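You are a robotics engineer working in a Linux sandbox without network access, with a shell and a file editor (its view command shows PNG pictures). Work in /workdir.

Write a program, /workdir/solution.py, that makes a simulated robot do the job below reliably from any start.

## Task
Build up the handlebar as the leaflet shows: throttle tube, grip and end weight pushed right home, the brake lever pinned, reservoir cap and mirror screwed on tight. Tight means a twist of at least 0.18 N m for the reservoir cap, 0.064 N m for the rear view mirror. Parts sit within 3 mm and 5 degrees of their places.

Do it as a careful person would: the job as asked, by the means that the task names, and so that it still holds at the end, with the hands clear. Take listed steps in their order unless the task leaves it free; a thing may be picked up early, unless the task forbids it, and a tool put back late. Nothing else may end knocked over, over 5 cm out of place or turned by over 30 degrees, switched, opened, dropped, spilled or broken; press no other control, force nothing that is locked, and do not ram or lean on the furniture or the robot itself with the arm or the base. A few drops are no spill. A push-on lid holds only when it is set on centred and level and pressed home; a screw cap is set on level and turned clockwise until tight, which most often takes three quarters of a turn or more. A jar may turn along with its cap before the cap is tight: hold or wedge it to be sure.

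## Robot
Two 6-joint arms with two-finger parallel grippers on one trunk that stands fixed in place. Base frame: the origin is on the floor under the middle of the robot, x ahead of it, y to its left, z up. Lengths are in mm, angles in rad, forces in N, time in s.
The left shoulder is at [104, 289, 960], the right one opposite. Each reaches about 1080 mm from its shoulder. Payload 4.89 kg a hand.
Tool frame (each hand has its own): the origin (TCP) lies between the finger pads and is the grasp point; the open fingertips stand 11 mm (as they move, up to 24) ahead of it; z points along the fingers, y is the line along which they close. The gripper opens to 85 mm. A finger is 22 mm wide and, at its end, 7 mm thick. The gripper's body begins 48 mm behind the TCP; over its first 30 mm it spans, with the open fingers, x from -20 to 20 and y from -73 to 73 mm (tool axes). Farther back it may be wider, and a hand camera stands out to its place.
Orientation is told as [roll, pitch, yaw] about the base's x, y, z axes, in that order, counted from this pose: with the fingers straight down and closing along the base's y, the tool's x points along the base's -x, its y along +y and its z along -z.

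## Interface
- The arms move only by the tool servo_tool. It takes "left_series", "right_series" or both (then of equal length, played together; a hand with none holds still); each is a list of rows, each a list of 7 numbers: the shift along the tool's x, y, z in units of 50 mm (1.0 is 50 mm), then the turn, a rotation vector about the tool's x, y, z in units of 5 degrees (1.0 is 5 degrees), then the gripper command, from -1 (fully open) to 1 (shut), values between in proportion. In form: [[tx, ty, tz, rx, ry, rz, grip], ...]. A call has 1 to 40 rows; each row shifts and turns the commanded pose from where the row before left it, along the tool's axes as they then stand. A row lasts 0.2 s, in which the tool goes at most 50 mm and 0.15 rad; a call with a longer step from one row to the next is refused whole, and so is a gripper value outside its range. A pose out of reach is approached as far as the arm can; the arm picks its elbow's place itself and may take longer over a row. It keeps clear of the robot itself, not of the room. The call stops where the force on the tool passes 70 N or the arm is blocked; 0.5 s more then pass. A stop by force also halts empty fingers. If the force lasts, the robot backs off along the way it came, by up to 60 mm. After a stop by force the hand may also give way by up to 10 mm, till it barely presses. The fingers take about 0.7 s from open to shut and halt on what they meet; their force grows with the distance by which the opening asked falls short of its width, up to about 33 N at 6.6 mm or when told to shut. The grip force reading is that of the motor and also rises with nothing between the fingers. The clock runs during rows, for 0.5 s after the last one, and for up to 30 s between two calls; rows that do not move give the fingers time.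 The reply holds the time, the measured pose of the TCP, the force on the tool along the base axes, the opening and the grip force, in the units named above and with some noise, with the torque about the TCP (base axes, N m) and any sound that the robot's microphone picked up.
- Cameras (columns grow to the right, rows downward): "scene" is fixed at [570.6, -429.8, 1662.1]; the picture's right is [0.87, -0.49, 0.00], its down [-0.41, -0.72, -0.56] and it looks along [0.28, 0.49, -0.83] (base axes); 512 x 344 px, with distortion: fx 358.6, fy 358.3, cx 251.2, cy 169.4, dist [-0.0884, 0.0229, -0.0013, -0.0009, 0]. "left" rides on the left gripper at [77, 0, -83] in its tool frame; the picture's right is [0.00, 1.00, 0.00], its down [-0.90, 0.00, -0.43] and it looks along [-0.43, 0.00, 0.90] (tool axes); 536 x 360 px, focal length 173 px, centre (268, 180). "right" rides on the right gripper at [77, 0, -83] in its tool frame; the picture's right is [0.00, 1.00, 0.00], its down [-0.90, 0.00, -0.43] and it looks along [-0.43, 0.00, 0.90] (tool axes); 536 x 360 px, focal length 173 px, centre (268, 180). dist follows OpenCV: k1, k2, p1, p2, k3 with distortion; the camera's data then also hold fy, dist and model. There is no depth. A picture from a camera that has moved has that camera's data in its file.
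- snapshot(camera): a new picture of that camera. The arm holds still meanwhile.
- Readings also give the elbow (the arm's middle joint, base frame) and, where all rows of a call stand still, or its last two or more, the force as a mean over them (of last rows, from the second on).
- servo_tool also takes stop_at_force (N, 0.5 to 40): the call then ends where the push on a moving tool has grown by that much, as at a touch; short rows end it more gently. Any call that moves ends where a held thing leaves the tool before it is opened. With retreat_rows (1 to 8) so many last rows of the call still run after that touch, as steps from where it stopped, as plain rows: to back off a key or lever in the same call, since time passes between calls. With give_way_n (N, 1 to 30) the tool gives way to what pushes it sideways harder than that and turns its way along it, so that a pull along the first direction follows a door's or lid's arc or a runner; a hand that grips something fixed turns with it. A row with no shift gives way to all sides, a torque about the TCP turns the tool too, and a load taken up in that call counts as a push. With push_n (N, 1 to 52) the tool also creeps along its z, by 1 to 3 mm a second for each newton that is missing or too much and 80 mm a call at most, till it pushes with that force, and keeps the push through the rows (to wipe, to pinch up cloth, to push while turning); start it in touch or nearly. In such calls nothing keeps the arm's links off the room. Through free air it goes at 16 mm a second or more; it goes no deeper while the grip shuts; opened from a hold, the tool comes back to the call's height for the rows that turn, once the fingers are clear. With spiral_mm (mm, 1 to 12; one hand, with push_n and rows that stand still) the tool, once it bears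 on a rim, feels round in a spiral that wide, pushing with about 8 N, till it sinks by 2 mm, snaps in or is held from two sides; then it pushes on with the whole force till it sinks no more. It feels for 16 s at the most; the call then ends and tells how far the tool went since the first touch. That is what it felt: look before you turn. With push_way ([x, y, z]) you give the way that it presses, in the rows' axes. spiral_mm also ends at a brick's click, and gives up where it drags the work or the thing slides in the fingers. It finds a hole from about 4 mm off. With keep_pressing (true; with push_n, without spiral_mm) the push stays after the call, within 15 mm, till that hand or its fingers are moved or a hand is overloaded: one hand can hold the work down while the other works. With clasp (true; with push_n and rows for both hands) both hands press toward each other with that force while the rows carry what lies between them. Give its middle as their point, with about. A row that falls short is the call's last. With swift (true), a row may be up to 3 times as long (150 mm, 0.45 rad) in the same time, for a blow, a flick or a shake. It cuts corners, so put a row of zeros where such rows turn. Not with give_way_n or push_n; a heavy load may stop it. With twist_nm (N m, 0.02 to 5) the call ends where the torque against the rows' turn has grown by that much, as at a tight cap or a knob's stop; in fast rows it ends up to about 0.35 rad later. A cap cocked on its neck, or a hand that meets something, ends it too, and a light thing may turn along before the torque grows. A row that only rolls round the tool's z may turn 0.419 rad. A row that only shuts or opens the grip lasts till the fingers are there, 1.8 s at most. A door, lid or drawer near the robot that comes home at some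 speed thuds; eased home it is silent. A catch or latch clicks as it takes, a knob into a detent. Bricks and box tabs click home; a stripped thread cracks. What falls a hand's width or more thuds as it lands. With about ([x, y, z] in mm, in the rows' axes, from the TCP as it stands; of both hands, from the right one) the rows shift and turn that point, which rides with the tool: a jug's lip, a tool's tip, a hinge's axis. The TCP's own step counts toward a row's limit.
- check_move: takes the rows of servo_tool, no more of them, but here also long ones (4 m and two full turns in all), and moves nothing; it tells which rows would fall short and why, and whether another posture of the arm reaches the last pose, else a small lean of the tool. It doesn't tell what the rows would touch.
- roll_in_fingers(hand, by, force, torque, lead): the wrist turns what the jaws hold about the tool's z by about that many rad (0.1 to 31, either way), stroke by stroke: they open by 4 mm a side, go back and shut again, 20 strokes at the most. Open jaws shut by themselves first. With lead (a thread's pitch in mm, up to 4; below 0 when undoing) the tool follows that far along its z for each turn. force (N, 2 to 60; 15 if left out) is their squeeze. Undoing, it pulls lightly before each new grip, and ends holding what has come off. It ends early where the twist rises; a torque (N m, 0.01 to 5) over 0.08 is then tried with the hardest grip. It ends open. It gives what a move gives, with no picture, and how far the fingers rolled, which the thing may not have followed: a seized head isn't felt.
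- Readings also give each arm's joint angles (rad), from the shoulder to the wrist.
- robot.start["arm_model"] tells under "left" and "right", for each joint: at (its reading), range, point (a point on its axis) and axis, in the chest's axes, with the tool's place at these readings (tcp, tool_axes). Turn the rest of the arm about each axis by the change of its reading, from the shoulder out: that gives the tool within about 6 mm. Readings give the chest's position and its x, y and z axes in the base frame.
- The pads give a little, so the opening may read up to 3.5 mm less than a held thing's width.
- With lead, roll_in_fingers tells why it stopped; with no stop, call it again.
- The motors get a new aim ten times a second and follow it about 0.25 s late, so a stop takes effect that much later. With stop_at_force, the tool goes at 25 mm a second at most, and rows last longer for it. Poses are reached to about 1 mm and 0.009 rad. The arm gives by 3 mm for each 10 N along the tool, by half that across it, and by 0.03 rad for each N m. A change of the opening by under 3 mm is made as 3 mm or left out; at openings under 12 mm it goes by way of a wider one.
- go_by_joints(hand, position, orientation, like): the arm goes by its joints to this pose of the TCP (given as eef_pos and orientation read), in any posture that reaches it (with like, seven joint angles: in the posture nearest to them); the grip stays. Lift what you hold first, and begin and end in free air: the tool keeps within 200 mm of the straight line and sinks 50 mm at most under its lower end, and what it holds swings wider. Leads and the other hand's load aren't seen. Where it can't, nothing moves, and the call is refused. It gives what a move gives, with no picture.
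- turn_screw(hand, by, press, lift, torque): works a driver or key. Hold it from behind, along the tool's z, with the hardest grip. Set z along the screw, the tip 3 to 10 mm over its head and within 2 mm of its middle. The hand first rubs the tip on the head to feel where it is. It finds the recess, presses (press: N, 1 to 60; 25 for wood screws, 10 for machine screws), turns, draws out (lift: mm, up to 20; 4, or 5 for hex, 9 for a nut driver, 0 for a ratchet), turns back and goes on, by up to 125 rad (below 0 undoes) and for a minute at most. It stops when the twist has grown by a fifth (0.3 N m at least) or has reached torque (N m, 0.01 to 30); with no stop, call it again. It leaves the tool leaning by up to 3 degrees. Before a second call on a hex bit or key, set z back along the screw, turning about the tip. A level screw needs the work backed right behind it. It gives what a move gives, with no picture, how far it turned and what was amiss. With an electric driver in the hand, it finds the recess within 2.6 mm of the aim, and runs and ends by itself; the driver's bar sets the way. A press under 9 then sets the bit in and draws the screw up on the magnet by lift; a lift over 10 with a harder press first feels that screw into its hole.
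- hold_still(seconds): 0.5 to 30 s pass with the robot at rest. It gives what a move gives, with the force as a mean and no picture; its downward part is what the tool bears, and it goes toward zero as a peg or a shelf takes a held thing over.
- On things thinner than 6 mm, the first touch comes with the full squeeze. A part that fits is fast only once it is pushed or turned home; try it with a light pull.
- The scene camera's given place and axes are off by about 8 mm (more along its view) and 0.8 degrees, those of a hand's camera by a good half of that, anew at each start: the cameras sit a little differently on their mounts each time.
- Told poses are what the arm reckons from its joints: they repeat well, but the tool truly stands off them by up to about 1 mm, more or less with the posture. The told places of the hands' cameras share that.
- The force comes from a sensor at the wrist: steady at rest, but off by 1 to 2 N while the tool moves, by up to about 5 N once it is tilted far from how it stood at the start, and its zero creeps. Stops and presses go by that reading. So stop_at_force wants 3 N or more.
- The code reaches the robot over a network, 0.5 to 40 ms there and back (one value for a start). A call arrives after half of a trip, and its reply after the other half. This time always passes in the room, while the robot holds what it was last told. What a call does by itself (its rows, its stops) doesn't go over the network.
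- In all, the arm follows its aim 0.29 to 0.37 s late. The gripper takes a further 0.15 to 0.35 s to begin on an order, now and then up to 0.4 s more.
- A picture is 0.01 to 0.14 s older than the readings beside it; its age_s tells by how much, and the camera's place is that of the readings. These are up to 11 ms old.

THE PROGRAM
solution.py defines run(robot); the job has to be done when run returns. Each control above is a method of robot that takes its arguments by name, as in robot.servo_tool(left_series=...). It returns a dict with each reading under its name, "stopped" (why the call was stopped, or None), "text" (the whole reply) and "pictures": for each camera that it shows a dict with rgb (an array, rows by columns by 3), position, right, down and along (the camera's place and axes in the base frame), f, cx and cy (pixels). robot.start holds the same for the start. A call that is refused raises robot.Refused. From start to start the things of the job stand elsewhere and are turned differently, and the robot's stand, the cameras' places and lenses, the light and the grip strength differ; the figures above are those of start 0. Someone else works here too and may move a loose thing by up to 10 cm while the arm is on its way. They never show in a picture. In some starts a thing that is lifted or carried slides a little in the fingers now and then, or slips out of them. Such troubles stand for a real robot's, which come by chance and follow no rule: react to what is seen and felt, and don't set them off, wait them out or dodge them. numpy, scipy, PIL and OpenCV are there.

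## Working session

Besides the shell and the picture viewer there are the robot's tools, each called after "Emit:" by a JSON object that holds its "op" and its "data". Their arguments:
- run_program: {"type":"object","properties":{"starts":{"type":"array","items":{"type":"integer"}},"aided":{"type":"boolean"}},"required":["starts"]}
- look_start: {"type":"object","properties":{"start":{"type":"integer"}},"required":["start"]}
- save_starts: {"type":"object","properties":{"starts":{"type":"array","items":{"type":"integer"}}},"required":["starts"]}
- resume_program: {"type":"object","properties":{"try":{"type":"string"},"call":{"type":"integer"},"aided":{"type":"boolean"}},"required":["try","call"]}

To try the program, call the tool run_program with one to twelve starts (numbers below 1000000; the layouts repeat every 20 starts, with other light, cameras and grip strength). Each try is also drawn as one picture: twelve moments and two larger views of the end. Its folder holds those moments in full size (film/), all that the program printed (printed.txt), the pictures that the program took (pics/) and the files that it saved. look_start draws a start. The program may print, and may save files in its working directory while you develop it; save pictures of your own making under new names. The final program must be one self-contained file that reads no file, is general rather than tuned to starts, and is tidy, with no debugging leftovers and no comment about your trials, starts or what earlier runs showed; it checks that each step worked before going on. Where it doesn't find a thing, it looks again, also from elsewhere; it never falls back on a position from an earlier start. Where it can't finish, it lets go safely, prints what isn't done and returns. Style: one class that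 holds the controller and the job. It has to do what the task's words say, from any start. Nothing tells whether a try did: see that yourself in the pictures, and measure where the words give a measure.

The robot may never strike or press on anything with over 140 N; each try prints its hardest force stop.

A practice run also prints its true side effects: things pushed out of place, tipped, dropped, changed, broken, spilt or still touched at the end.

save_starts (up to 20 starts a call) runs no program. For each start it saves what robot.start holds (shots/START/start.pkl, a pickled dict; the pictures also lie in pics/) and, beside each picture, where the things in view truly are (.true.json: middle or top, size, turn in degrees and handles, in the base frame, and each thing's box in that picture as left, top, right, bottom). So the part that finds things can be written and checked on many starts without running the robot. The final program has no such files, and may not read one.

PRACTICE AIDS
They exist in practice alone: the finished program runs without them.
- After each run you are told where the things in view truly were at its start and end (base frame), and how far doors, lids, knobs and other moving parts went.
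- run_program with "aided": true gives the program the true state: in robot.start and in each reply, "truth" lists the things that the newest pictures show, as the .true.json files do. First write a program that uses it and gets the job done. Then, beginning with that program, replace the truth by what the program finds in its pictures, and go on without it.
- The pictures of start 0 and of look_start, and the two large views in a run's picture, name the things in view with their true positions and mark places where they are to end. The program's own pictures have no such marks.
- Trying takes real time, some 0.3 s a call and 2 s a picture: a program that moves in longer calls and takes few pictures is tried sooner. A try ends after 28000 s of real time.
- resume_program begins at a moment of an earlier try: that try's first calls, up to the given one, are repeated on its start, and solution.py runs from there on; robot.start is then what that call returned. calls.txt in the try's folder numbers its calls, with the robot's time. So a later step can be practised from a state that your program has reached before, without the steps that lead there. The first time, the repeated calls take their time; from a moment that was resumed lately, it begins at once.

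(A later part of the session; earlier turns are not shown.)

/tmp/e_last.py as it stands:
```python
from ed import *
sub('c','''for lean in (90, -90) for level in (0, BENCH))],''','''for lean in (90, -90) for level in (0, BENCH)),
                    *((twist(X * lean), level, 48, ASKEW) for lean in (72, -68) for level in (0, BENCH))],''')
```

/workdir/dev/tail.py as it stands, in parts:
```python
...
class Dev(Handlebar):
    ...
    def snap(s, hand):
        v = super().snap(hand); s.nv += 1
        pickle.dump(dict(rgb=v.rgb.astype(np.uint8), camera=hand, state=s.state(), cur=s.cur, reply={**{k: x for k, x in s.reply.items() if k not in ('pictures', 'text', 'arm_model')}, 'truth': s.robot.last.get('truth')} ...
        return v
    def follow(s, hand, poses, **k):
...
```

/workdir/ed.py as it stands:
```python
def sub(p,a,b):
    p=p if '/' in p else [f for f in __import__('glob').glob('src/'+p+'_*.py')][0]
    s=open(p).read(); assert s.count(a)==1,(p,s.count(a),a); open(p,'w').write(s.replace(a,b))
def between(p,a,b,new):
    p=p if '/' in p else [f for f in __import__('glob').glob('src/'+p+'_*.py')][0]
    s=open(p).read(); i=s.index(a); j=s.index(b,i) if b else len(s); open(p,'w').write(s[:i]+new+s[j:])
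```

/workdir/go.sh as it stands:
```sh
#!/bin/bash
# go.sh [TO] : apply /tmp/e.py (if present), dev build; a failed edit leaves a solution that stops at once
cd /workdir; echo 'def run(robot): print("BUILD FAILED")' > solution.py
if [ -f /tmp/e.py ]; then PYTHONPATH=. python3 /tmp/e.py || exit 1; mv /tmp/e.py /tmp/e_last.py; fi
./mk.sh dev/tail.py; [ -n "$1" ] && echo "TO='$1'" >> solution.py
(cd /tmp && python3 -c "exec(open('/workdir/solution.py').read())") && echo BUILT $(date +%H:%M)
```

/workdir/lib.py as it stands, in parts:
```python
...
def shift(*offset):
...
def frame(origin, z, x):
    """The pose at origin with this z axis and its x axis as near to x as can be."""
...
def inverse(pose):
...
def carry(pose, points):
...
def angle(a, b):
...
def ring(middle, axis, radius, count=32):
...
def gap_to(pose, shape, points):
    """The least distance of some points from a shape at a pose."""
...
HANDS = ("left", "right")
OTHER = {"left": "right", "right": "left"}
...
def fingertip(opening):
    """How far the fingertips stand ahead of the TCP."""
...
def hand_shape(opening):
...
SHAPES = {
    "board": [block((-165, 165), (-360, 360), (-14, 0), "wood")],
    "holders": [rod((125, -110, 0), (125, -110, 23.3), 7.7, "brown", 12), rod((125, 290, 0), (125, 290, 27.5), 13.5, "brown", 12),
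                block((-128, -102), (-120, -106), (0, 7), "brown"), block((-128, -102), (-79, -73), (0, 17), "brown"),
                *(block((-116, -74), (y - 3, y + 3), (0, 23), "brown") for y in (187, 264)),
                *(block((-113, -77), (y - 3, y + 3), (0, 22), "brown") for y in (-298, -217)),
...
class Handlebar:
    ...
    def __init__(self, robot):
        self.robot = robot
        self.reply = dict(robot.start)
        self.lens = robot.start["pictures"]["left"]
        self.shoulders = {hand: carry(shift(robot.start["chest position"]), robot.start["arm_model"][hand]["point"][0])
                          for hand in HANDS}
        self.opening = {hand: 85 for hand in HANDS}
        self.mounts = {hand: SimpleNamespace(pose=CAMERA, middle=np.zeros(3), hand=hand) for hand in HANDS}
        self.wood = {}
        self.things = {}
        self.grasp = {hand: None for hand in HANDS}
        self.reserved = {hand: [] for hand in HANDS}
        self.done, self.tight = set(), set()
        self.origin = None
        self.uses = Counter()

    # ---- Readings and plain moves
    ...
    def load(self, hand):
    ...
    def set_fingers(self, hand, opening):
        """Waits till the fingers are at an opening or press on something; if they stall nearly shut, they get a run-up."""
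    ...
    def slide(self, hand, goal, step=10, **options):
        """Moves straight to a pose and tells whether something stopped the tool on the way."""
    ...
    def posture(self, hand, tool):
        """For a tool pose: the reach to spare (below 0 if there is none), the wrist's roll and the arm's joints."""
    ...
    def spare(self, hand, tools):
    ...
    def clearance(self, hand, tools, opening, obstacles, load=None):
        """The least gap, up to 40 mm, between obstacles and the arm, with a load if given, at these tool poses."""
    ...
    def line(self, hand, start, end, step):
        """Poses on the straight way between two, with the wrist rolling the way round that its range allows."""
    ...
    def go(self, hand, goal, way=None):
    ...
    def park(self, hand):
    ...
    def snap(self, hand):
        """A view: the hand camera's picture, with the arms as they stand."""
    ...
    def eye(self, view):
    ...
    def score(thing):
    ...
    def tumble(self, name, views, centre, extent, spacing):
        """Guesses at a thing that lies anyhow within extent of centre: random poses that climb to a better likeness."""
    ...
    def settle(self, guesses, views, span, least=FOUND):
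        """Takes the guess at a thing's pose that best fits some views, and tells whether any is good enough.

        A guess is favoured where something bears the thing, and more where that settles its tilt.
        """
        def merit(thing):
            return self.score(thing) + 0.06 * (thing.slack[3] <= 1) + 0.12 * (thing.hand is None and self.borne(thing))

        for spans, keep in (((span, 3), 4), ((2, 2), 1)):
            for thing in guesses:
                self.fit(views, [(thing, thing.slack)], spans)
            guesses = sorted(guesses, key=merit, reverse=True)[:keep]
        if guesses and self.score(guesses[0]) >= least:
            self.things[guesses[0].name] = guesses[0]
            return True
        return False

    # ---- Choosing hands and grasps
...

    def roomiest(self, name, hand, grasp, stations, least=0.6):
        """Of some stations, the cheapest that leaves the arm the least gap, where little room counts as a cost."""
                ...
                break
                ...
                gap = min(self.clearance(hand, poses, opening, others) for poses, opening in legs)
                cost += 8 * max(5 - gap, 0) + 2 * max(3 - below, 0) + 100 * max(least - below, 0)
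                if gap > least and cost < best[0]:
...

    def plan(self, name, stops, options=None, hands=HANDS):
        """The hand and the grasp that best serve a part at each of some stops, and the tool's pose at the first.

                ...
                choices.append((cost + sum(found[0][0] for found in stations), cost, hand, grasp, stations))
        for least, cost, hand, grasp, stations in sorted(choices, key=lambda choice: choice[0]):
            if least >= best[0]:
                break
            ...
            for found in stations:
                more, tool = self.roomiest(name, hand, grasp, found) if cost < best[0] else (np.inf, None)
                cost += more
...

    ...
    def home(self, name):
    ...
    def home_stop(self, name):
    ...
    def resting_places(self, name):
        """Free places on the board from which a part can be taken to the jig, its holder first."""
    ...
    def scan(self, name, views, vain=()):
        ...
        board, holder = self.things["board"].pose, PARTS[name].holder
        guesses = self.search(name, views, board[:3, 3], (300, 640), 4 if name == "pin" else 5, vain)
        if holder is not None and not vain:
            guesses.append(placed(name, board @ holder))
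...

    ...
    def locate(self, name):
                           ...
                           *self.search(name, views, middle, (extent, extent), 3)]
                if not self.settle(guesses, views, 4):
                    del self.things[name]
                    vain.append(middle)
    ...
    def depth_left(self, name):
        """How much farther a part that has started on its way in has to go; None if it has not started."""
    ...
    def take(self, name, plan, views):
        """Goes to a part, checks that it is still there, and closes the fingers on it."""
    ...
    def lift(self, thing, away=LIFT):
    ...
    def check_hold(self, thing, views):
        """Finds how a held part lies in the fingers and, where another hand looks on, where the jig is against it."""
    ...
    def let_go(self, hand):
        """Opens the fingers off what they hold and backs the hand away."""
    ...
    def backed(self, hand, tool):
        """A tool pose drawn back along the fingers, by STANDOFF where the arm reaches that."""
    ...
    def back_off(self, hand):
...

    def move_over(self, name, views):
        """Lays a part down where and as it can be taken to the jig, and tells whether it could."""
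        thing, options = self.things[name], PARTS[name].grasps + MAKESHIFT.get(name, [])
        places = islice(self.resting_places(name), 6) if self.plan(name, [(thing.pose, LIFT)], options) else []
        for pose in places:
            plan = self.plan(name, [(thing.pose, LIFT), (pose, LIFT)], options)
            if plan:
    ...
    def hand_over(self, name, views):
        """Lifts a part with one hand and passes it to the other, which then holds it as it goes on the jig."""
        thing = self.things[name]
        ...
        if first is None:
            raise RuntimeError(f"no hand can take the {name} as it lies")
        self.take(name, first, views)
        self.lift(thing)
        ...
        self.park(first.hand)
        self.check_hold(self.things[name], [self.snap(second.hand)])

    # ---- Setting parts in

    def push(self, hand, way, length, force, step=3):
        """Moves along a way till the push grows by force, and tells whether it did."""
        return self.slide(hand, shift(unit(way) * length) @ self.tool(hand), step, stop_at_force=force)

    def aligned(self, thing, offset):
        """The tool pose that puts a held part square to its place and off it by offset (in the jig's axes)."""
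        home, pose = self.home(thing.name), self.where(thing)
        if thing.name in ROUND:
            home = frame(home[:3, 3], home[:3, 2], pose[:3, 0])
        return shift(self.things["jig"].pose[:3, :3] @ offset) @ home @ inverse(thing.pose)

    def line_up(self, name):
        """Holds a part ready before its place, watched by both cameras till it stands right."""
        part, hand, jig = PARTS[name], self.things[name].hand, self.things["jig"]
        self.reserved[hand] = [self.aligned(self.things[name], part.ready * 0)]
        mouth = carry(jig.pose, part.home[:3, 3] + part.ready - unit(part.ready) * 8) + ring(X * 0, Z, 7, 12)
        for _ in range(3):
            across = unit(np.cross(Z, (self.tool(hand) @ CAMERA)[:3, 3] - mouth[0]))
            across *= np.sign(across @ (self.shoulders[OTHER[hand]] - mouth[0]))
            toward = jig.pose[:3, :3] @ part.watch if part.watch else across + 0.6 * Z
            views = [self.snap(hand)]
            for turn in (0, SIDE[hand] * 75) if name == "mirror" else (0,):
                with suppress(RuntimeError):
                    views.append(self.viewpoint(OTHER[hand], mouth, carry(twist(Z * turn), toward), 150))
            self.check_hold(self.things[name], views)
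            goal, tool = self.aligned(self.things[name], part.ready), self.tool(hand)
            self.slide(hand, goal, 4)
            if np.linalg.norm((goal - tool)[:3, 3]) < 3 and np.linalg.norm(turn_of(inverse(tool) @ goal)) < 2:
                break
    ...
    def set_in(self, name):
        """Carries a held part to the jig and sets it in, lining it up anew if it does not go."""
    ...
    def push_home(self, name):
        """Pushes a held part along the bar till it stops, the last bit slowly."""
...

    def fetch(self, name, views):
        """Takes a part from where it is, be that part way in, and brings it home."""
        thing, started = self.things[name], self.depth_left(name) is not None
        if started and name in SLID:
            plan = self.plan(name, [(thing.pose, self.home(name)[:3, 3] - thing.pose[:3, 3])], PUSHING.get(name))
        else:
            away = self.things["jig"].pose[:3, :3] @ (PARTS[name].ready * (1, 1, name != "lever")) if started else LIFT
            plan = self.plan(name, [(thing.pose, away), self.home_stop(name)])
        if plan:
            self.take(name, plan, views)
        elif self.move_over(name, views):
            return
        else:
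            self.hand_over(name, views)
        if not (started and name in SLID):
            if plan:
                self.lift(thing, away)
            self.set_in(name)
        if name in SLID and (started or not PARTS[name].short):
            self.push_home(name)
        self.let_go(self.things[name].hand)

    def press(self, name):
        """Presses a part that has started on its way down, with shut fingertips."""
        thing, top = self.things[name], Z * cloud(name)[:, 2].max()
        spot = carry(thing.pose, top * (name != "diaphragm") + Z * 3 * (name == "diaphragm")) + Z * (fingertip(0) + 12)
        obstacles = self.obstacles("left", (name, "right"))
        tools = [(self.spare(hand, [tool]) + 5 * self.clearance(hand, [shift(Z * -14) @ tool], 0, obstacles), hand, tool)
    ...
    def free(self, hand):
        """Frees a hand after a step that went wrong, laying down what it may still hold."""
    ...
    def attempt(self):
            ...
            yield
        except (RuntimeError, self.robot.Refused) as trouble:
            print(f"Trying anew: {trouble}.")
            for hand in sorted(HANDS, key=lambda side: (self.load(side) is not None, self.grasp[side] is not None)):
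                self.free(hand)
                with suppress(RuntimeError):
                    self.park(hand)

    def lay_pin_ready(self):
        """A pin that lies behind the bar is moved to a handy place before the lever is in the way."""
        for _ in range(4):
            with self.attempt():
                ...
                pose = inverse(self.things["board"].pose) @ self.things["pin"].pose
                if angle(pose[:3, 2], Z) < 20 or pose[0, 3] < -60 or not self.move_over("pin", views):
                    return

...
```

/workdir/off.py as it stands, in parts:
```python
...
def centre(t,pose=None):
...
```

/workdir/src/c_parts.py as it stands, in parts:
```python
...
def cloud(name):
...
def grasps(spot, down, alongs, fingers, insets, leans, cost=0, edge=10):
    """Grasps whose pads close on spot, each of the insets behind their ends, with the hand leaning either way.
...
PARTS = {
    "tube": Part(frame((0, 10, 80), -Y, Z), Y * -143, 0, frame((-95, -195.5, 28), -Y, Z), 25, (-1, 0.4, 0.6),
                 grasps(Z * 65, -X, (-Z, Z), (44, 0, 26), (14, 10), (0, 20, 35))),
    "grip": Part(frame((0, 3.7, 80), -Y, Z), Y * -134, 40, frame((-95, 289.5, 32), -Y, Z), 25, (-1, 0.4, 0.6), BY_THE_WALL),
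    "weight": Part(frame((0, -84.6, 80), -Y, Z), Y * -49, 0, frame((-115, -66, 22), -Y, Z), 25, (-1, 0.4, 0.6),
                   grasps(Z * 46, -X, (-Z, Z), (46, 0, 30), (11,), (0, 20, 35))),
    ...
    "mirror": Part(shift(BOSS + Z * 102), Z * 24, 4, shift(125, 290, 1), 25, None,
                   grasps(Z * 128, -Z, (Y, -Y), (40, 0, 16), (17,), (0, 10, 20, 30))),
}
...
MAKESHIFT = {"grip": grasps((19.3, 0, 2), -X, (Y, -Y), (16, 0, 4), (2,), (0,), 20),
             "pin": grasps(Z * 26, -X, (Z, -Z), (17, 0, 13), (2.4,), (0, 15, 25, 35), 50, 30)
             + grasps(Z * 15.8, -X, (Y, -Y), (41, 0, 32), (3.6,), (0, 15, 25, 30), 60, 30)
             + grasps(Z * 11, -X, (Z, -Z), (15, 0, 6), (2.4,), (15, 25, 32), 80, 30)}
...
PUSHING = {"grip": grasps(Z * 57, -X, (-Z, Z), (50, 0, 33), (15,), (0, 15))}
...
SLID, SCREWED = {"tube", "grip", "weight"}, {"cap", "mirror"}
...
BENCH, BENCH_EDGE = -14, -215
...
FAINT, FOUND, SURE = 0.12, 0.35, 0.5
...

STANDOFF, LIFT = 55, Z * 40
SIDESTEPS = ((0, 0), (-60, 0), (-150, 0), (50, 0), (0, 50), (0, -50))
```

```bash
cd /workdir && grep -n -E "pin|DROP" runs/066_start25/log.txt | head -5 | cut -c1-200; python3 - <<'EOF'
import pickle,glob
last=None
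for f in sorted(glob.glob('/workdir/runs/066_start25/v*.pkl'))[:72]:
    d=pickle.load(open(f,'rb'))
    for t in d['reply'].get('truth') or []:
        if t['name']=='pivot pin':
            c=[round(x) for x in t['centre']]
            if c!=last: print(f[-8:],d['cur'],c,t['tilt']); last=c
EOF
timeout 200 python3 t44.py 066_start25 70 pin -4
```

```text
1:DROPS weight mirror diaphragm
52:[132 v49 285s] weight DROP off [ 0.4 19.5 48.6] 0.2 s.72/131 r w30.1 F[-0.3  0.1 -0.9]
70:[188 v70 388s] pin locate at [183.7 -97.7  -7.9] tilt 76 s.78/35,.70/48,.70/49 ERR [ 0.2 -0.1  0.5] tilt 80
71:[188 v70 388s] pin move_over False at [183.7 -97.7  -7.9] tilt 76 s.78/35,.70/48,.70/49 ERR [ 0.2 -0.1  0.5] tilt 80
87:[229 v85 461s] pin locate at [184.7 -97.2  -9.3] tilt 75 s.72/26,.64/34,.46/34 ERR [ 1.2  0.4 -0.8] tilt 80
v001.pkl None [962, -107, 760] 90
v019.pkl tube [988, -128, 746] 80
at [184.15 -98.46  -7.38] [-0.6   0.8   0.03] leaflet [318.21  49.18 -15.36] [ 0.25  0.74 -4.04]
make r 0 7 41 [ 0.4 -0.4 -0.8] {'board': -3.4, 'bench': 0.3}
make r 1 7 44 [ 0.4 -0.2 -0.9] {'board': -3.2, 'bench': 0.6}
make r 2 7 56 [ 0.3 -0.1 -1. ] {'board': -2.9, 'bench': 1.1}
make r 11 7 60 [ 0.3 -0.1 -1. ] {'board': -2.9, 'bench': 1.1}
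make r 12 7 48 [ 0.4 -0.2 -0.9] {'board': -3.2, 'bench': 0.6}
make r 13 7 45 [ 0.4 -0.4 -0.8] {'board': -3.4, 'bench': 0.3}
make r 18 5 28 [ 0.3  0.3 -0.9] {'board': -1.6, 'bench': 1.9, 'leaflet': 0.3}
make r 19 5 28 [ 0.3  0.3 -0.9] {'board': -1.6, 'bench': 1.9, 'leaflet': 0.3}
make r 20 6 41 [ 0.3  0.2 -0.9] {'board': -1.5, 'leaflet': -0.5}
make r 21 6 30 [ 0.3  0.2 -0.9] {'board': -1.5, 'leaflet': -0.5}
make r 22 5 17 [ 0.3  0.3 -0.9] {'board': -1.6, 'bench': 1.9, 'leaflet': 0.3}
make r 23 5 17 [ 0.3  0.3 -0.9] {'board': -1.6, 'bench': 1.9, 'leaflet': 0.3}
make r 28 7 48 [ 0.4 -0.3 -0.9] {'bench': -0.0}
make r 29 7 51 [ 0.4 -0.2 -0.9] {'bench': 0.3}
make r 30 7 65 [ 0.3 -0.1 -1. ] {'bench': 0.7}
make r 37 7 69 [ 0.3 -0.1 -1. ] {'bench': 0.7}
make r 38 7 55 [ 0.4 -0.2 -0.9] {'bench': 0.3}
make r 39 7 51 [ 0.4 -0.3 -0.9] {'bench': -0.0, 'holders': 1.3}
plan namespace(hand='right', grasp=Grasp(cost=np.float64(87.5), pose=array([[-0.26,  0.  , -0.97, 22.71],
       [ 0.  ,  1.  ,  0.  ,  0.  ],
       [ 0.97,  0.  , -0.26,  9.53],
       [ 0.  ,  0.  ,  0.  ,  1.  ]]), opening=15, squeeze=0, width=6), tool=array([[  -0.55,    0.79,    0.27,  989.45],
       [   0.81,    0.59,   -0.08, -137.33],
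       [  -0.22,    0.17,   -0.96,  769.17],
       [   0.  ,    0.  ,    0.  ,    1.  ]]), cost=np.float64(156.66217053385196))
```

```bash
cd /workdir && cat > t46.py <<'EOF'
exec(open('t19.py').read())
run,name=sys.argv[1],sys.argv[2]
for i in map(int,sys.argv[3:]):
    h,v=load(run,i); th=h.things[name]; B=h.things['board'].pose
    opts=PARTS[name].grasps+MAKESHIFT.get(name,[])
    p=h.plan(name,[(th.pose,LIFT)],opts); print(i,'first',p and (p.hand,round(p.cost)), centre(th).round(1), th.pose[:3,2].round(2))
    for pose in islice(h.resting_places(name),6):
        p=h.plan(name,[(th.pose,LIFT),(pose,LIFT)],opts); print('  ',carry(inverse(B),pose[:3,3]).round(),p and (p.hand,round(p.cost)))
EOF
timeout 300 python3 t46.py 066_start25 pin 70 71 86 89
```

```text
70 first ('right', 157) [ 988.4 -129.3  747. ] [-0.6   0.8   0.03]
   [-115.   20.    6.] ('right', 172)
   [-115.   20.    6.] ('right', 176)
   [-115.   50.    6.] ('right', 172)
   [-115.   50.    6.] ('right', 176)
   [-115.  -10.    6.] ('right', 172)
   [-115.  -10.    6.] ('right', 176)
71 first None [ 988.2 -128.1  746.5] [-0.68  0.69  0.24]
   [-115.   20.    6.] None
   [-115.   20.    6.] None
   [-115.   50.    6.] None
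   [-115.   50.    6.] None
   [-115.  -10.    6.] None
   [-115.  -10.    6.] None
86 first None [ 989.2 -127.6  745.2] [-0.69  0.67  0.26]
   [-115.   20.    6.] None
   [-115.   20.    6.] None
   [-115.   50.    6.] None
   [-115.   50.    6.] None
   [-115.  -10.    6.] None
   [-115.  -10.    6.] None
89 first None [ 989.3 -128.   745.3] [-0.69  0.69  0.23]
   [-115.   20.    6.] None
   [-115.   20.    6.] None
   [-115.   50.    6.] None
   [-115.   50.    6.] None
   [-115.  -10.    6.] None
   [-115.  -10.    6.] None
```

```bash
cd /workdir && cat > t47.py <<'EOF'
exec(open('off.py').read())
for ins in (17,8,3):
  for g in grasps(Z*128,-Z,(Y,),(40,0,16),(ins,),(0,30,45,60,75)):
    P=carry(inverse(g.pose),cloud('mirror'))
    print(ins, round(angle(g.pose[:3,2],-Z)), np.sign(g.pose[1,2]), round(gap_to(np.eye(4),hand_shape(40),P),1), round(gap_to(np.eye(4),[p for i,p in enumerate(hand_shape(16)) if i not in (0,1,5,6)],P),1))
EOF
timeout 100 python3 t47.py; cat t17.py | head -30
```

```text
17 75 -1.0 1.8 0.7
17 60 -1.0 2.5 0.8
17 45 -1.0 6.1 0.9
17 30 -1.0 9.0 1.1
17 0 0.0 12.2 1.7
17 30 1.0 10.5 1.3
17 45 1.0 9.7 1.2
17 60 1.0 9.4 1.1
17 75 1.0 9.6 1.2
8 75 -1.0 9.3 1.1
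8 60 -1.0 9.5 1.2
8 45 -1.0 10.4 1.3
8 30 -1.0 11.3 1.5
8 0 0.0 12.2 2.8
8 30 1.0 12.2 1.7
8 45 1.0 11.9 1.6
8 60 1.0 11.6 1.5
8 75 1.0 11.9 1.6
3 75 -1.0 10.5 1.3
3 60 -1.0 10.7 1.4
3 45 -1.0 11.6 1.5
3 30 -1.0 12.2 1.7
3 0 0.0 12.2 5.8
3 30 1.0 12.2 2.0
3 45 1.0 12.2 1.8
3 60 1.0 12.2 1.8
3 75 1.0 12.2 1.8
exec(open('off.py').read())
def world(n):
    T={}
    for c in ['scene','left','right']:
        for t in json.load(open(f'shots/{n}/pics/000_{c}.true.json'))['things']:
            if t['name'] in NAMES: T[NAMES[t['name']]]=t
    h=Handlebar(Fake(n)); B=shift(804,Y0.get(n,-30),754)
    for name in ("board", "bench", "holders", "jig"): h.things[name]=placed(name,B)
    for name,p in PARTS.items():
        if p.holder is not None: h.things[name]=placed(name,B@p.holder)
        elif name in T:
            t=T[name]; c=np.array(t['centre']); rel=c-B[:3,3]
            if name=='pin': R=twist(Z*t['yaw'])@twist(Y*90) if t['tilt'] else np.eye(4)
            else: R=twist((-Y if rel[0]<-160 else -X)*t['tilt'])
            th=placed(name,R); th.pose=shift(c-centre(th))@R; h.things[name]=th
            if t['tilt'] in (0,90): th.pose[2,3]+=(754 if c[2]>757 or (name=='pin' and t['tilt'] and c[2]>755) else 740)-lowest(name,th.pose)
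    t=T.get('leaflet'); h.things['leaflet']=placed('leaflet',shift(t['centre'][:2],740)@twist(Z*(t['yaw']+90)) if t else B@shift(338,48,-14))
    return h,B
if __name__=='__main__':
  for n in map(int,sys.argv[1:]):
    h,B=world(n); out=[]
    for name in PARTS:
        if name not in h.things: continue
        t0=time.time(); th=h.things[name]; p=h.plan(name,[(th.pose,LIFT),h.home_stop(name)]); tag=''
        if not p:
            tag='RELAY '
            for pose in islice(h.resting_places(name),10):
                p=h.plan(name,[(th.pose,LIFT),(pose,LIFT)],PARTS[name].grasps+MAKESHIFT.get(name,[]))
                if p: break
        out.append(f"{name[:4]} {tag}"+(f"{p.hand[0]}{angle(p.tool[:3,2],-Z):.0f}w{p.grasp.width}" if p else 'NONE')+(f" {time.time()-t0:.0f}s" if time.time()-t0>2 else ''))
```

```bash
cd /workdir && cat > /tmp/e.py <<'EOF'
from ed import *
sub('c','(17,), (0, 10, 20, 30))','(17,), (0, 10, 20, 30, 45, 55))')
sub('c','STANDOFF, LIFT = 55, Z * 40','''STANDOFF, LIFT = 55, Z * 40
CLEAR, BRUSHING = 0.6, -2''')
sub('d','''        self.uses = Counter()
''','''        self.uses, self.troubles = Counter(), Counter()
''')
sub('f','def roomiest(self, name, hand, grasp, stations, least=0.6):','def roomiest(self, name, hand, grasp, stations, least):')
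sub('f','100 * max(least - below, 0)','100 * max(CLEAR - min(below, gap), 0)')
sub('f','def plan(self, name, stops, options=None, hands=HANDS):','def plan(self, name, stops, options=None, hands=HANDS, least=CLEAR):')
sub('f','''        for least, cost, hand, grasp, stations in sorted(choices, key=lambda choice: choice[0]):
            if least >= best[0]:''','''        for bound, cost, hand, grasp, stations in sorted(choices, key=lambda choice: choice[0]):
            if bound >= best[0]:''')
sub('f','self.roomiest(name, hand, grasp, found) if','self.roomiest(name, hand, grasp, found, least) if')
sub('g','(300, 640)','(300, 760)')
sub('g','''    def move_over(self, name, views):''','''    def move_over(self, name, views, least=CLEAR):''')
sub('g','if self.plan(name, [(thing.pose, LIFT)], options) else []','if self.plan(name, [(thing.pose, LIFT)], options, least=least) else []')
sub('g','[(thing.pose, LIFT), (pose, LIFT)], options)','[(thing.pose, LIFT), (pose, LIFT)], options, least=least)')
sub('g','''        """Lifts a part with one hand and passes it to the other, which then holds it as it goes on the jig."""''',
'''        """Passes a part from one hand to the other, which then holds it as it goes on, and tells whether it could."""''')
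sub('g','''            raise RuntimeError(f"no hand can take the {name} as it lies")
        self.take(name, first, views)''','''            return False
        self.take(name, first, views)''')
sub('g','''        self.check_hold(self.things[name], [self.snap(second.hand)])
''','''        self.check_hold(self.things[name], [self.snap(second.hand)])
        return True

    def nudge(self, name):
        """Pushes a part that no hand can take a little way toward more room, with shut fingertips."""
        thing, board = self.things[name], self.things["board"].pose
        points, obstacles = carry(thing.pose, cloud(name)), self.obstacles("left", (name, "right"))
        middle, choices = points.mean(0), []
        middle[2] = max(points[:, 2].min() + 3, middle[2] - 6)
        for way in ring(X * 0, Z, 1, 16):
            gaps = [[gap_to(*obstacle, points + way * far + Z * 2) for obstacle in obstacles] for far in (0, 12, 25, 40)]
            if np.min(gaps[1:]) < min(*gaps[0], 0) - 1 or carry(inverse(board), middle + way * 60)[0] < BENCH_EDGE + 20:
                continue
            room = sum(np.minimum(gaps[-1], 40)) - 10 * way[0]
            for hand, down, along in product(HANDS, [Z * -3, *ring(Z * -2, Z, 1, 6)], (way, -way, np.cross(way, Z), np.cross(Z, way))):
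                tool = frame(middle, down, along) @ shift(Z * -fingertip(0) - Z * 3)
                if self.spare(hand, [shift(way * far) @ tool for far in (-40, 40)]) > 10:
                    choices.append((angle(down, -Z) / 3 + abs(self.posture(hand, tool)[1]) / 30 - room, hand, way, tool))
        for _, hand, way, tool in sorted(choices, key=lambda choice: choice[0])[:400]:
            start = next(pose for pose in (shift(-way * far) @ tool for far in range(10, 200, 3))
                         if self.clearance(hand, [pose], 0, [(thing.pose, SHAPES[name])]) > 2)
            end = shift(way * 35) @ start
            if self.clearance(hand, [self.backed(hand, start), start, *self.line(hand, start, end, 8)], 0, obstacles) > CLEAR:
                self.park(OTHER[hand])
                self.set_fingers(hand, 0)
                self.go(hand, self.backed(hand, start))
                if not self.slide(hand, start, stop_at_force=4):
                    self.slide(hand, end, 4, stop_at_force=4)
                self.back_off(hand)
                return
        raise RuntimeError(f"no hand can take the {name} as it lies")
''')
between('g','    def fetch(self, name, views):','    def press(self, name):','''    def fetch(self, name, views):
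        """Takes a part from where it is, be that part way in, and brings it home, or else to a better place."""
        thing, started = self.things[name], self.depth_left(name) is not None
        away = self.things["jig"].pose[:3, :3] @ (PARTS[name].ready * (1, 1, name != "lever")) if started else LIFT
        on_bar = started and name in SLID
        stops = [(thing.pose, (self.home(name) - thing.pose)[:3, 3])] if on_bar else [(thing.pose, away), self.home_stop(name)]
        for least in (CLEAR, BRUSHING):
            plan = self.plan(name, stops, PUSHING.get(name) if on_bar else None, least=least)
            if plan:
                self.take(name, plan, views)
                if not on_bar:
                    self.lift(thing, away)
                break
            if self.move_over(name, views, least):
                return
            if least == CLEAR and self.hand_over(name, views):
                break
        else:
            self.nudge(name)
            return
        if not on_bar:
            self.set_in(name)
        if on_bar or name in SLID and not PARTS[name].short:
            self.push_home(name)
        self.let_go(self.things[name].hand)

''')
sub('g','''        except (RuntimeError, self.robot.Refused) as trouble:
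            print(f"Trying anew: {trouble}.")
            for hand in sorted(HANDS, key=lambda side: (self.load(side) is not None, self.grasp[side] is not None)):
                self.free(hand)
                with suppress(RuntimeError):
                    self.park(hand)
''','''        except (RuntimeError, self.robot.Refused) as trouble:
            for hand in sorted(HANDS, key=lambda side: (self.load(side) is not None, self.grasp[side] is not None)):
                self.free(hand)
                with suppress(RuntimeError):
                    self.park(hand)
            self.troubles[str(trouble)] += 1
            if self.troubles[str(trouble)] > 5:
                raise
            print(f"Trying anew: {trouble}.")
''')
sub('g','''        """A pin that lies behind the bar is moved to a handy place before the lever is in the way."""''','''        """A pin that lies behind the bar is moved to a handy place before the lever is in the way."""''')
sub('g','''or pose[0, 3] < -60 or not self.move_over("pin", views):
                    return''','''or pose[0, 3] < -60 \\
                        or not any(self.move_over("pin", views, least) for least in (CLEAR, BRUSHING)):
                    return''')
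sub('g','''                if not self.settle(guesses, views, 4):
                    del self.things[name]''','''                self.settle(guesses, views, 4, 0)
                if self.score(self.things[name]) < SURE - 0.05:
                    self.settle(self.tumble(name, views, middle, (extent, extent), 3), views, 4, self.score(self.things[name]) + 0.1)
                if self.score(self.things[name]) < FOUND:
                    del self.things[name]''')
sub('g','''        if holder is not None and not vain:''','''        if len(vain) > 1:
            guesses += self.tumble(name, views, board[:3, 3], (300, 500), 5)
        if holder is not None and not vain:''')
EOF
./go.sh; cat > t48.py <<'EOF'
exec(open('t19.py').read())
for a in sys.argv[1:]:
    run,name,i=a.split(':'); h,v=load(run,int(i)); th=h.things[name]; B=h.things['board'].pose
    opts=PARTS[name].grasps+MAKESHIFT.get(name,[])
    for least in (CLEAR,BRUSHING):
        p=h.plan(name,[(th.pose,LIFT)],opts,least=least); q=h.plan(name,[(th.pose,LIFT),h.home_stop(name)],least=least)
        print(a,least,'first',p and (p.hand,round(p.cost),p.grasp.width,round(angle(p.tool[:3,2],-Z))),'direct',q and (q.hand,round(q.cost)), carry(inverse(B),centre(th)).round(1), th.pose[:3,2].round(2))
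    h.park=lambda *a: None; h.set_fingers=lambda *a: None; h.go=lambda *a: None; h.back_off=lambda *a: None
    h.slide=lambda hand,g,*a,**k: print('   ',hand,carry(inverse(B)@g,Z*fingertip(0)).round(),g[:3,2].round(1))
    t0=time.time()
    try: h.nudge(name)
    except RuntimeError as e: print(e)
    print(round(time.time()-t0,1),'s')
EOF
timeout 500 python3 t48.py 066_start25:pin:71 066_start29:diaphragm:110
```

```text
BUILT 06:52
066_start25:pin:71 0.6 first None direct None [183.9 -97.2  -7.9] [-0.68  0.69  0.24]
066_start25:pin:71 -2 first ('right', 307, 6, 20) direct None [183.9 -97.2  -7.9] [-0.68  0.69  0.24]
no hand can take the pin as it lies
0.6 s
066_start29:diaphragm:110 0.6 first None direct None [ 46.6 170.4  16.6] [ 0.  0. -1.]
066_start29:diaphragm:110 -2 first None direct None [ 46.6 170.4  16.6] [ 0.  0. -1.]
    left [ 25. 192.  17.] [ 0.  0. -1.]
    left [ 49. 167.  17.] [ 0.  0. -1.]
0.7 s
```

```bash
cd /workdir && tail -12 dev/tail.py; cat > /tmp/e.py <<'EOF'
from ed import *
sub('g','''self.tumble(name, views, board[:3, 3], (300, 500), 5)''','''self.tumble(name, views, board[:3, 3], (300, 760), 5)''')
sub('dev/tail.py','''        v = super().snap(hand); s.nv += 1
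''','''        v = super().snap(hand); s.nv += 1
        if s.nv > 330: raise TimeoutError('dev cap')
''')
EOF
./go.sh; cat dev/drop2.py
```

```text
TO = None
def BEFORE(): return list(PARTS)[:list(PARTS).index(FROM.replace('lay', 'lever'))]
def run(robot):
    h = Dev(Spy(robot)); h.robot.moved = 0
    try:
        if STATE is None: h.run()
        else:
            h.restore(pickle.loads(zlib.decompress(base64.b64decode(STATE)))); h.survey = lambda: None
            build = h.build; skip = BEFORE()
            h.build = lambda name: skip.remove(name) if name in skip else build(name)
            h.run()
    except Exception: log(traceback.format_exc()); print('CRASH', traceback.format_exc()[-300:])
BUILT 06:53

# practice of recoveries: lets some parts fall on purpose somewhere on their way
RNG = np.random.default_rng()
DROPS = list(RNG.choice(list(PARTS), NDROP, replace=False, p=np.array(WEIGHTS) / sum(WEIGHTS)))
log('DROPS', *DROPS)
_bring = Dev.bring
def bring(s, thing, pose, away):
    if thing.name not in DROPS: return _bring(s, thing, pose, away)
    DROPS.remove(thing.name); hand = thing.hand
    def go(hand, goal, way=None):
        way = s.route(hand, goal)
        if way is None: raise RuntimeError('no clear way')
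        poses = [p for a, b in zip(way, way[1:]) for p in s.line(hand, a, b, 25)]
        s.follow(hand, poses[:RNG.integers(1, len(poses) + 1)]); g = s.grasp[hand]
        s.note('DROP'); s.set_fingers(hand, g.opening); s.robot.hold_still(seconds=0.5); s.set_fingers(hand, g.squeeze)
        if thing.name == 'diaphragm' or s.width(hand) > g.width - 4: s.check_hold(thing, [s.snap(hand)]); del s.go; return s.go(hand, goal)
        raise RuntimeError('dropped for practice')
    s.go = go
    try: _bring(s, thing, pose, away)
    finally: vars(s).pop('go', None)
Dev.bring = bring
```

Emit:
{"op": "run_program", "data": {"starts": [41,42,43,57,45,47,49,50,58,53,55,51], "aided": true}}

```text
start 41: the program ran to its end; ended at 1241 s after 522 calls; force stops 0; side effects: none; picture: runs/067_start41/film.png
truly, at the start (base frame, mm): throttle tube middle [709.0, -337.0, 782.0], turned -33.0 degrees; rubber grip middle [709.0, 151.0, 786.0], turned -122.0 degrees; bar end weight middle [689.0, -176.0, 776.0], turned -92.0 degrees; brake lever middle [911.0, -315.0, 770.0], turned -90.0 degrees; rubber diaphragm middle [731.0, 291.0, 754.0], turned 31.0 degrees; diaphragm plate middle [645.0, 178.0, 759.0], turned -144.0 degrees; reservoir cap middle [869.0, 145.0, 763.0], turned -90.0 degrees; rear view mirror middle [929.0, 215.0, 835.0], turned -90.0 degrees
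truly, at the end (base frame, mm): rubber grip middle [804.0, -136.0, 833.0], turned 132.0 degrees; bar end weight middle [804.0, -195.0, 833.0], turned 90.0 degrees; brake lever middle [855.0, -100.0, 832.0], turned -90.0 degrees; pivot pin middle [844.0, -30.0, 839.0], turned 179.0 degrees; reservoir cap middle [848.0, 30.0, 871.0], turned -109.0 degrees; rear view mirror middle [804.0, -1.0, 937.0], turned -90.0 degrees
Trying anew: the diaphragm is not in the left hand.

start 42: the program ran to its end; ended at 1256 s after 514 calls; force stops 0; side effects: none; picture: runs/067_start42/film.png
truly, at the start (base frame, mm): throttle tube middle [709.0, -387.0, 782.0], turned -38.0 degrees; rubber grip middle [709.0, 101.0, 786.0], turned -120.0 degrees; bar end weight middle [689.0, -226.0, 776.0], turned -92.0 degrees; brake lever middle [911.0, -365.0, 770.0], turned -90.0 degrees; rubber diaphragm middle [792.0, 83.0, 760.0], turned 144.0 degrees; diaphragm plate middle [802.0, 273.0, 745.0], turned -21.0 degrees; reservoir cap middle [870.0, 125.0, 763.0], turned -131.0 degrees; rear view mirror middle [929.0, 165.0, 835.0], turned -90.0 degrees
truly, at the end (base frame, mm): rubber grip middle [803.0, -186.0, 833.0], turned 131.0 degrees; bar end weight middle [803.0, -245.0, 833.0], turned 90.0 degrees; brake lever middle [854.0, -150.0, 832.0], turned -90.0 degrees; pivot pin middle [843.0, -80.0, 839.0], turned -47.0 degrees; reservoir cap middle [847.0, -20.0, 871.0], turned -148.0 degrees; rear view mirror middle [803.0, -51.0, 937.0], turned -90.0 degrees
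Trying anew: the diaphragm is not in the right hand.
Trying anew: the plate is not in the left hand.

start 43: the program ran to its end; ended at 1163 s after 478 calls; force stops 0; side effects: none; picture: runs/067_start43/film.png
truly, at the start (base frame, mm): throttle tube middle [709.0, -287.0, 782.0], turned -33.0 degrees; rubber grip middle [709.0, 201.0, 786.0], turned -122.0 degrees; bar end weight middle [689.0, -126.0, 776.0], turned -92.0 degrees; brake lever middle [911.0, -265.0, 770.0], turned -90.0 degrees; pivot pin middle [962.0, -172.0, 760.0], turned 159.0 degrees; rubber diaphragm middle [633.0, 225.0, 756.0], turned -3.0 degrees; diaphragm plate middle [812.0, 353.0, 745.0], turned 56.0 degrees; reservoir cap middle [835.0, 207.0, 763.0], turned 39.0 degrees; rear view mirror middle [929.0, 265.0, 835.0], turned -90.0 degrees
truly, at the end (base frame, mm): rubber grip middle [804.0, -87.0, 833.0], turned 2.0 degrees; bar end weight middle [804.0, -146.0, 833.0], turned 90.0 degrees; brake lever middle [854.0, -51.0, 832.0], turned -91.0 degrees; pivot pin middle [844.0, 19.0, 839.0], turned -158.0 degrees; reservoir cap middle [847.0, 79.0, 871.0], turned 51.0 degrees; rear view mirror middle [804.0, 48.0, 937.0], turned -90.0 degrees

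start 57: the program ran to its end; ended at 1289 s after 514 calls; force stops 0; side effects: none; picture: runs/067_start57/film.png
truly, at the start (base frame, mm): throttle tube middle [709.0, -87.0, 782.0], turned -39.0 degrees; rubber grip middle [709.0, 401.0, 786.0], turned -119.0 degrees; bar end weight middle [689.0, 74.0, 776.0], turned -93.0 degrees; brake lever middle [911.0, -65.0, 770.0], turned -90.0 degrees; pivot pin middle [962.0, 12.0, 760.0], turned 13.0 degrees; rubber diaphragm middle [858.0, 494.0, 760.0], turned -73.0 degrees; diaphragm plate middle [932.0, 330.0, 759.0], turned 178.0 degrees; reservoir cap middle [842.0, 380.0, 763.0], turned 90.0 degrees; rear view mirror middle [929.0, 465.0, 835.0], turned -90.0 degrees; handlebar middle [819.0, 196.0, 812.0], turned -90.0 degrees
truly, at the end (base frame, mm): rubber grip middle [803.0, 114.0, 833.0], turned 147.0 degrees; bar end weight middle [803.0, 55.0, 833.0], turned 90.0 degrees; brake lever middle [854.0, 150.0, 832.0], turned -91.0 degrees; pivot pin middle [843.0, 220.0, 839.0], turned 24.0 degrees; reservoir cap middle [847.0, 280.0, 871.0], turned 28.0 degrees; rear view mirror middle [803.0, 249.0, 937.0], turned -90.0 degrees
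Trying anew: the pin is no longer where it was seen.
Trying anew: the pin is no longer where it was seen.

start 45: the program ran to its end; ended at 1444 s after 621 calls; force stops 0; side effects: none; picture: runs/067_start45/film.png
truly, at the start (base frame, mm): throttle tube middle [709.0, -287.0, 782.0], turned -39.0 degrees; rubber grip middle [709.0, 201.0, 786.0], turned -120.0 degrees; bar end weight middle [689.0, -126.0, 776.0], turned -93.0 degrees; brake lever middle [911.0, -265.0, 770.0], turned -90.0 degrees; pivot pin middle [962.0, -107.0, 760.0], turned 85.0 degrees; rubber diaphragm middle [937.0, 175.0, 760.0], turned 76.0 degrees; diaphragm plate middle [714.0, 325.0, 759.0], turned 153.0 degrees; reservoir cap middle [853.0, 209.0, 763.0], turned -169.0 degrees; rear view mirror middle [929.0, 265.0, 835.0], turned -90.0 degrees; handlebar middle [819.0, -4.0, 812.0], turned -90.0 degrees
truly, at the end (base frame, mm): rubber grip middle [804.0, -85.0, 833.0], turned 131.0 degrees; bar end weight middle [804.0, -144.0, 834.0], turned 171.0 degrees; brake lever middle [855.0, -50.0, 832.0], turned -90.0 degrees; pivot pin middle [844.0, 20.0, 839.0], turned -26.0 degrees; reservoir cap middle [848.0, 80.0, 871.0], turned -180.0 degrees; rear view mirror middle [804.0, 49.0, 937.0], turned -90.0 degrees
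Trying anew: the weight is not in the right hand.
Trying anew: the pin is no longer where it was seen.
Trying anew: the pin is not in the right hand.

start 47: the program ran to its end; ended at 1236 s after 512 calls; force stops 0; side effects: none; picture: runs/067_start47/film.png
truly, at the start (base frame, mm): throttle tube middle [709.0, -388.0, 782.0], turned -33.0 degrees; rubber grip middle [709.0, 100.0, 786.0], turned -122.0 degrees; bar end weight middle [689.0, -226.0, 776.0], turned -92.0 degrees; brake lever middle [911.0, -365.0, 770.0], turned -90.0 degrees; pivot pin middle [939.0, -212.0, 760.0], turned -54.0 degrees; rubber diaphragm middle [718.0, 237.0, 755.0], turned -115.0 degrees; diaphragm plate middle [876.0, 195.0, 759.0], turned -170.0 degrees; reservoir cap middle [869.0, 95.0, 763.0], turned -90.0 degrees; rear view mirror middle [929.0, 165.0, 835.0], turned -90.0 degrees
truly, at the end (base frame, mm): rubber grip middle [804.0, -184.0, 833.0], turned 131.0 degrees; bar end weight middle [804.0, -243.0, 833.0], turned 90.0 degrees; brake lever middle [855.0, -148.0, 832.0], turned -90.0 degrees; pivot pin middle [844.0, -79.0, 839.0], turned -169.0 degrees; reservoir cap middle [848.0, -19.0, 871.0], turned -119.0 degrees; rear view mirror middle [804.0, -50.0, 937.0], turned -90.0 degrees
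Trying anew: the diaphragm is not in the right hand.

start 49: the program ran to its end; ended at 1082 s after 456 calls; force stops 0; side effects: none; picture: runs/067_start49/film.png
truly, at the start (base frame, mm): throttle tube middle [709.0, -288.0, 782.0], turned -39.0 degrees; rubber grip middle [709.0, 200.0, 786.0], turned -119.0 degrees; bar end weight middle [689.0, -126.0, 776.0], turned -93.0 degrees; brake lever middle [911.0, -265.0, 770.0], turned -90.0 degrees; pivot pin middle [974.0, -115.0, 756.0], turned -118.0 degrees; rubber diaphragm middle [777.0, 249.0, 760.0], turned -164.0 degrees; diaphragm plate middle [813.0, 320.0, 759.0], turned 178.0 degrees; reservoir cap middle [869.0, 195.0, 763.0], turned -90.0 degrees; rear view mirror middle [929.0, 265.0, 835.0], turned -90.0 degrees; handlebar middle [819.0, -4.0, 812.0], turned -90.0 degrees; handlebar board middle [804.0, -30.0, 761.0], turned -90.0 degrees
truly, at the end (base frame, mm): rubber grip middle [803.0, -86.0, 833.0], turned 131.0 degrees; bar end weight middle [803.0, -145.0, 833.0], turned 90.0 degrees; brake lever middle [854.0, -50.0, 832.0], turned -91.0 degrees; pivot pin middle [843.0, 20.0, 839.0], turned -119.0 degrees; reservoir cap middle [847.0, 80.0, 871.0], turned -129.0 degrees; rear view mirror middle [803.0, 49.0, 937.0], turned -90.0 degrees

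start 50: the program ran to its end; ended at 1122 s after 459 calls; force stops 0; side effects: none; picture: runs/067_start50/film.png
truly, at the start (base frame, mm): throttle tube middle [709.0, -288.0, 782.0], turned -35.0 degrees; rubber grip middle [709.0, 200.0, 786.0], turned -120.0 degrees; bar end weight middle [689.0, -126.0, 776.0], turned -92.0 degrees; brake lever middle [911.0, -265.0, 770.0], turned -90.0 degrees; pivot pin middle [1009.0, -123.0, 746.0], turned 82.0 degrees; rubber diaphragm middle [886.0, 373.0, 746.0], turned 59.0 degrees; diaphragm plate middle [879.0, 256.0, 759.0], turned -79.0 degrees; reservoir cap middle [843.0, 186.0, 763.0], turned -77.0 degrees; rear view mirror middle [929.0, 265.0, 835.0], turned -90.0 degrees
truly, at the end (base frame, mm): rubber grip middle [805.0, -85.0, 833.0], turned 49.0 degrees; bar end weight middle [805.0, -144.0, 833.0], turned 90.0 degrees; brake lever middle [855.0, -49.0, 832.0], turned -91.0 degrees; pivot pin middle [844.0, 21.0, 839.0], turned 23.0 degrees; reservoir cap middle [849.0, 81.0, 871.0], turned -105.0 degrees; rear view mirror middle [805.0, 50.0, 937.0], turned -90.0 degrees

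start 58: the program ran to its end; ended at 1328 s after 540 calls; force stops 0; side effects: none; picture: runs/067_start58/film.png
truly, at the start (base frame, mm): throttle tube middle [709.0, -388.0, 782.0], turned -33.0 degrees; rubber grip middle [709.0, 100.0, 786.0], turned -121.0 degrees; bar end weight middle [689.0, -226.0, 776.0], turned -92.0 degrees; brake lever middle [911.0, -365.0, 770.0], turned -90.0 degrees; pivot pin middle [913.0, -178.0, 760.0], turned -59.0 degrees; rubber diaphragm middle [945.0, 71.0, 760.0], turned 172.0 degrees; diaphragm plate middle [631.0, 152.0, 753.0], turned -163.0 degrees; reservoir cap middle [869.0, 95.0, 763.0], turned -90.0 degrees; rear view mirror middle [929.0, 165.0, 835.0], turned -90.0 degrees
truly, at the end (base frame, mm): rubber grip middle [802.0, -186.0, 833.0], turned 7.0 degrees; bar end weight middle [802.0, -245.0, 833.0], turned 90.0 degrees; brake lever middle [853.0, -151.0, 832.0], turned -91.0 degrees; pivot pin middle [842.0, -80.0, 839.0], turned -147.0 degrees; reservoir cap middle [846.0, -20.0, 871.0], turned -114.0 degrees; rear view mirror middle [802.0, -51.0, 937.0], turned -89.0 degrees
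Trying anew: the right hand did not get where it was sent (stopped in row 6 (right hand): the held thing left the tool; the commanded pose is now the measured one).

start 53: the program ran to its end; ended at 1553 s after 677 calls; force stops 0; side effects: none; picture: runs/067_start53/film.png
truly, at the start (base frame, mm): throttle tube middle [709.0, -288.0, 782.0], turned -39.0 degrees; rubber grip middle [709.0, 200.0, 786.0], turned -119.0 degrees; bar end weight middle [689.0, -126.0, 776.0], turned -93.0 degrees; brake lever middle [911.0, -265.0, 770.0], turned -90.0 degrees; pivot pin middle [967.0, -87.0, 760.0], turned 180.0 degrees; rubber diaphragm middle [950.0, 130.0, 760.0], turned 30.0 degrees; diaphragm plate middle [744.0, 322.0, 759.0], turned 129.0 degrees; reservoir cap middle [869.0, 195.0, 763.0], turned -90.0 degrees; rear view mirror middle [929.0, 265.0, 835.0], turned -90.0 degrees; handlebar middle [819.0, -4.0, 812.0], turned -90.0 degrees
truly, at the end (base frame, mm): rubber grip middle [804.0, -86.0, 833.0], turned 61.0 degrees; bar end weight middle [804.0, -145.0, 833.0], turned 90.0 degrees; brake lever middle [855.0, -50.0, 832.0], turned -90.0 degrees; pivot pin middle [843.0, 20.0, 839.0], turned -78.0 degrees; reservoir cap middle [847.0, 80.0, 871.0], turned -43.0 degrees; rear view mirror middle [803.0, 49.0, 937.0], turned -90.0 degrees
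Trying anew: the weight does not go in.
Trying anew: the fingers closed to 0.0 mm on the pin.
Trying anew: the fingers closed to 0.0 mm on the pin.
Trying anew: the diaphragm is not in the left hand.

start 55: the program ran to its end; ended at 1094 s after 462 calls; force stops 0; side effects: none; picture: runs/067_start55/film.png
truly, at the start (base frame, mm): throttle tube middle [709.0, -288.0, 782.0], turned -39.0 degrees; rubber grip middle [709.0, 200.0, 786.0], turned -120.0 degrees; bar end weight middle [689.0, -126.0, 776.0], turned -93.0 degrees; brake lever middle [911.0, -265.0, 770.0], turned -90.0 degrees; pivot pin middle [964.0, -163.0, 760.0], turned -32.0 degrees; rubber diaphragm middle [795.0, 246.0, 760.0], turned -82.0 degrees; diaphragm plate middle [724.0, 327.0, 759.0], turned 160.0 degrees; reservoir cap middle [869.0, 195.0, 763.0], turned -90.0 degrees; rear view mirror middle [929.0, 265.0, 835.0], turned -90.0 degrees; handlebar middle [819.0, -4.0, 812.0], turned -90.0 degrees
truly, at the end (base frame, mm): rubber grip middle [803.0, -85.0, 833.0], turned 131.0 degrees; bar end weight middle [803.0, -144.0, 833.0], turned 90.0 degrees; brake lever middle [854.0, -50.0, 832.0], turned -91.0 degrees; pivot pin middle [843.0, 20.0, 839.0], turned 153.0 degrees; reservoir cap middle [847.0, 80.0, 871.0], turned -137.0 degrees; rear view mirror middle [803.0, 49.0, 937.0], turned -90.0 degrees

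start 51: the program ran to its end; ended at 1214 s after 506 calls; force stops 0; side effects: none; picture: runs/067_start51/film.png
truly, at the start (base frame, mm): throttle tube middle [709.0, -387.0, 782.0], turned -39.0 degrees; rubber grip middle [709.0, 101.0, 786.0], turned -119.0 degrees; bar end weight middle [689.0, -226.0, 776.0], turned -93.0 degrees; brake lever middle [911.0, -365.0, 770.0], turned -90.0 degrees; pivot pin middle [907.0, -216.0, 760.0], turned -132.0 degrees; rubber diaphragm middle [773.0, 103.0, 760.0], turned -104.0 degrees; diaphragm plate middle [805.0, 224.0, 759.0], turned 171.0 degrees; reservoir cap middle [877.0, 102.0, 763.0], turned 96.0 degrees; rear view mirror middle [929.0, 165.0, 835.0], turned -90.0 degrees; handlebar board middle [804.0, -130.0, 761.0], turned -90.0 degrees
truly, at the end (base frame, mm): rubber grip middle [804.0, -185.0, 833.0], turned 180.0 degrees; bar end weight middle [804.0, -244.0, 833.0], turned 90.0 degrees; brake lever middle [854.0, -149.0, 832.0], turned -91.0 degrees; pivot pin middle [844.0, -79.0, 839.0], turned -147.0 degrees; reservoir cap middle [848.0, -19.0, 871.0], turned 81.0 degrees; rear view mirror middle [804.0, -50.0, 937.0], turned -90.0 degrees
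```

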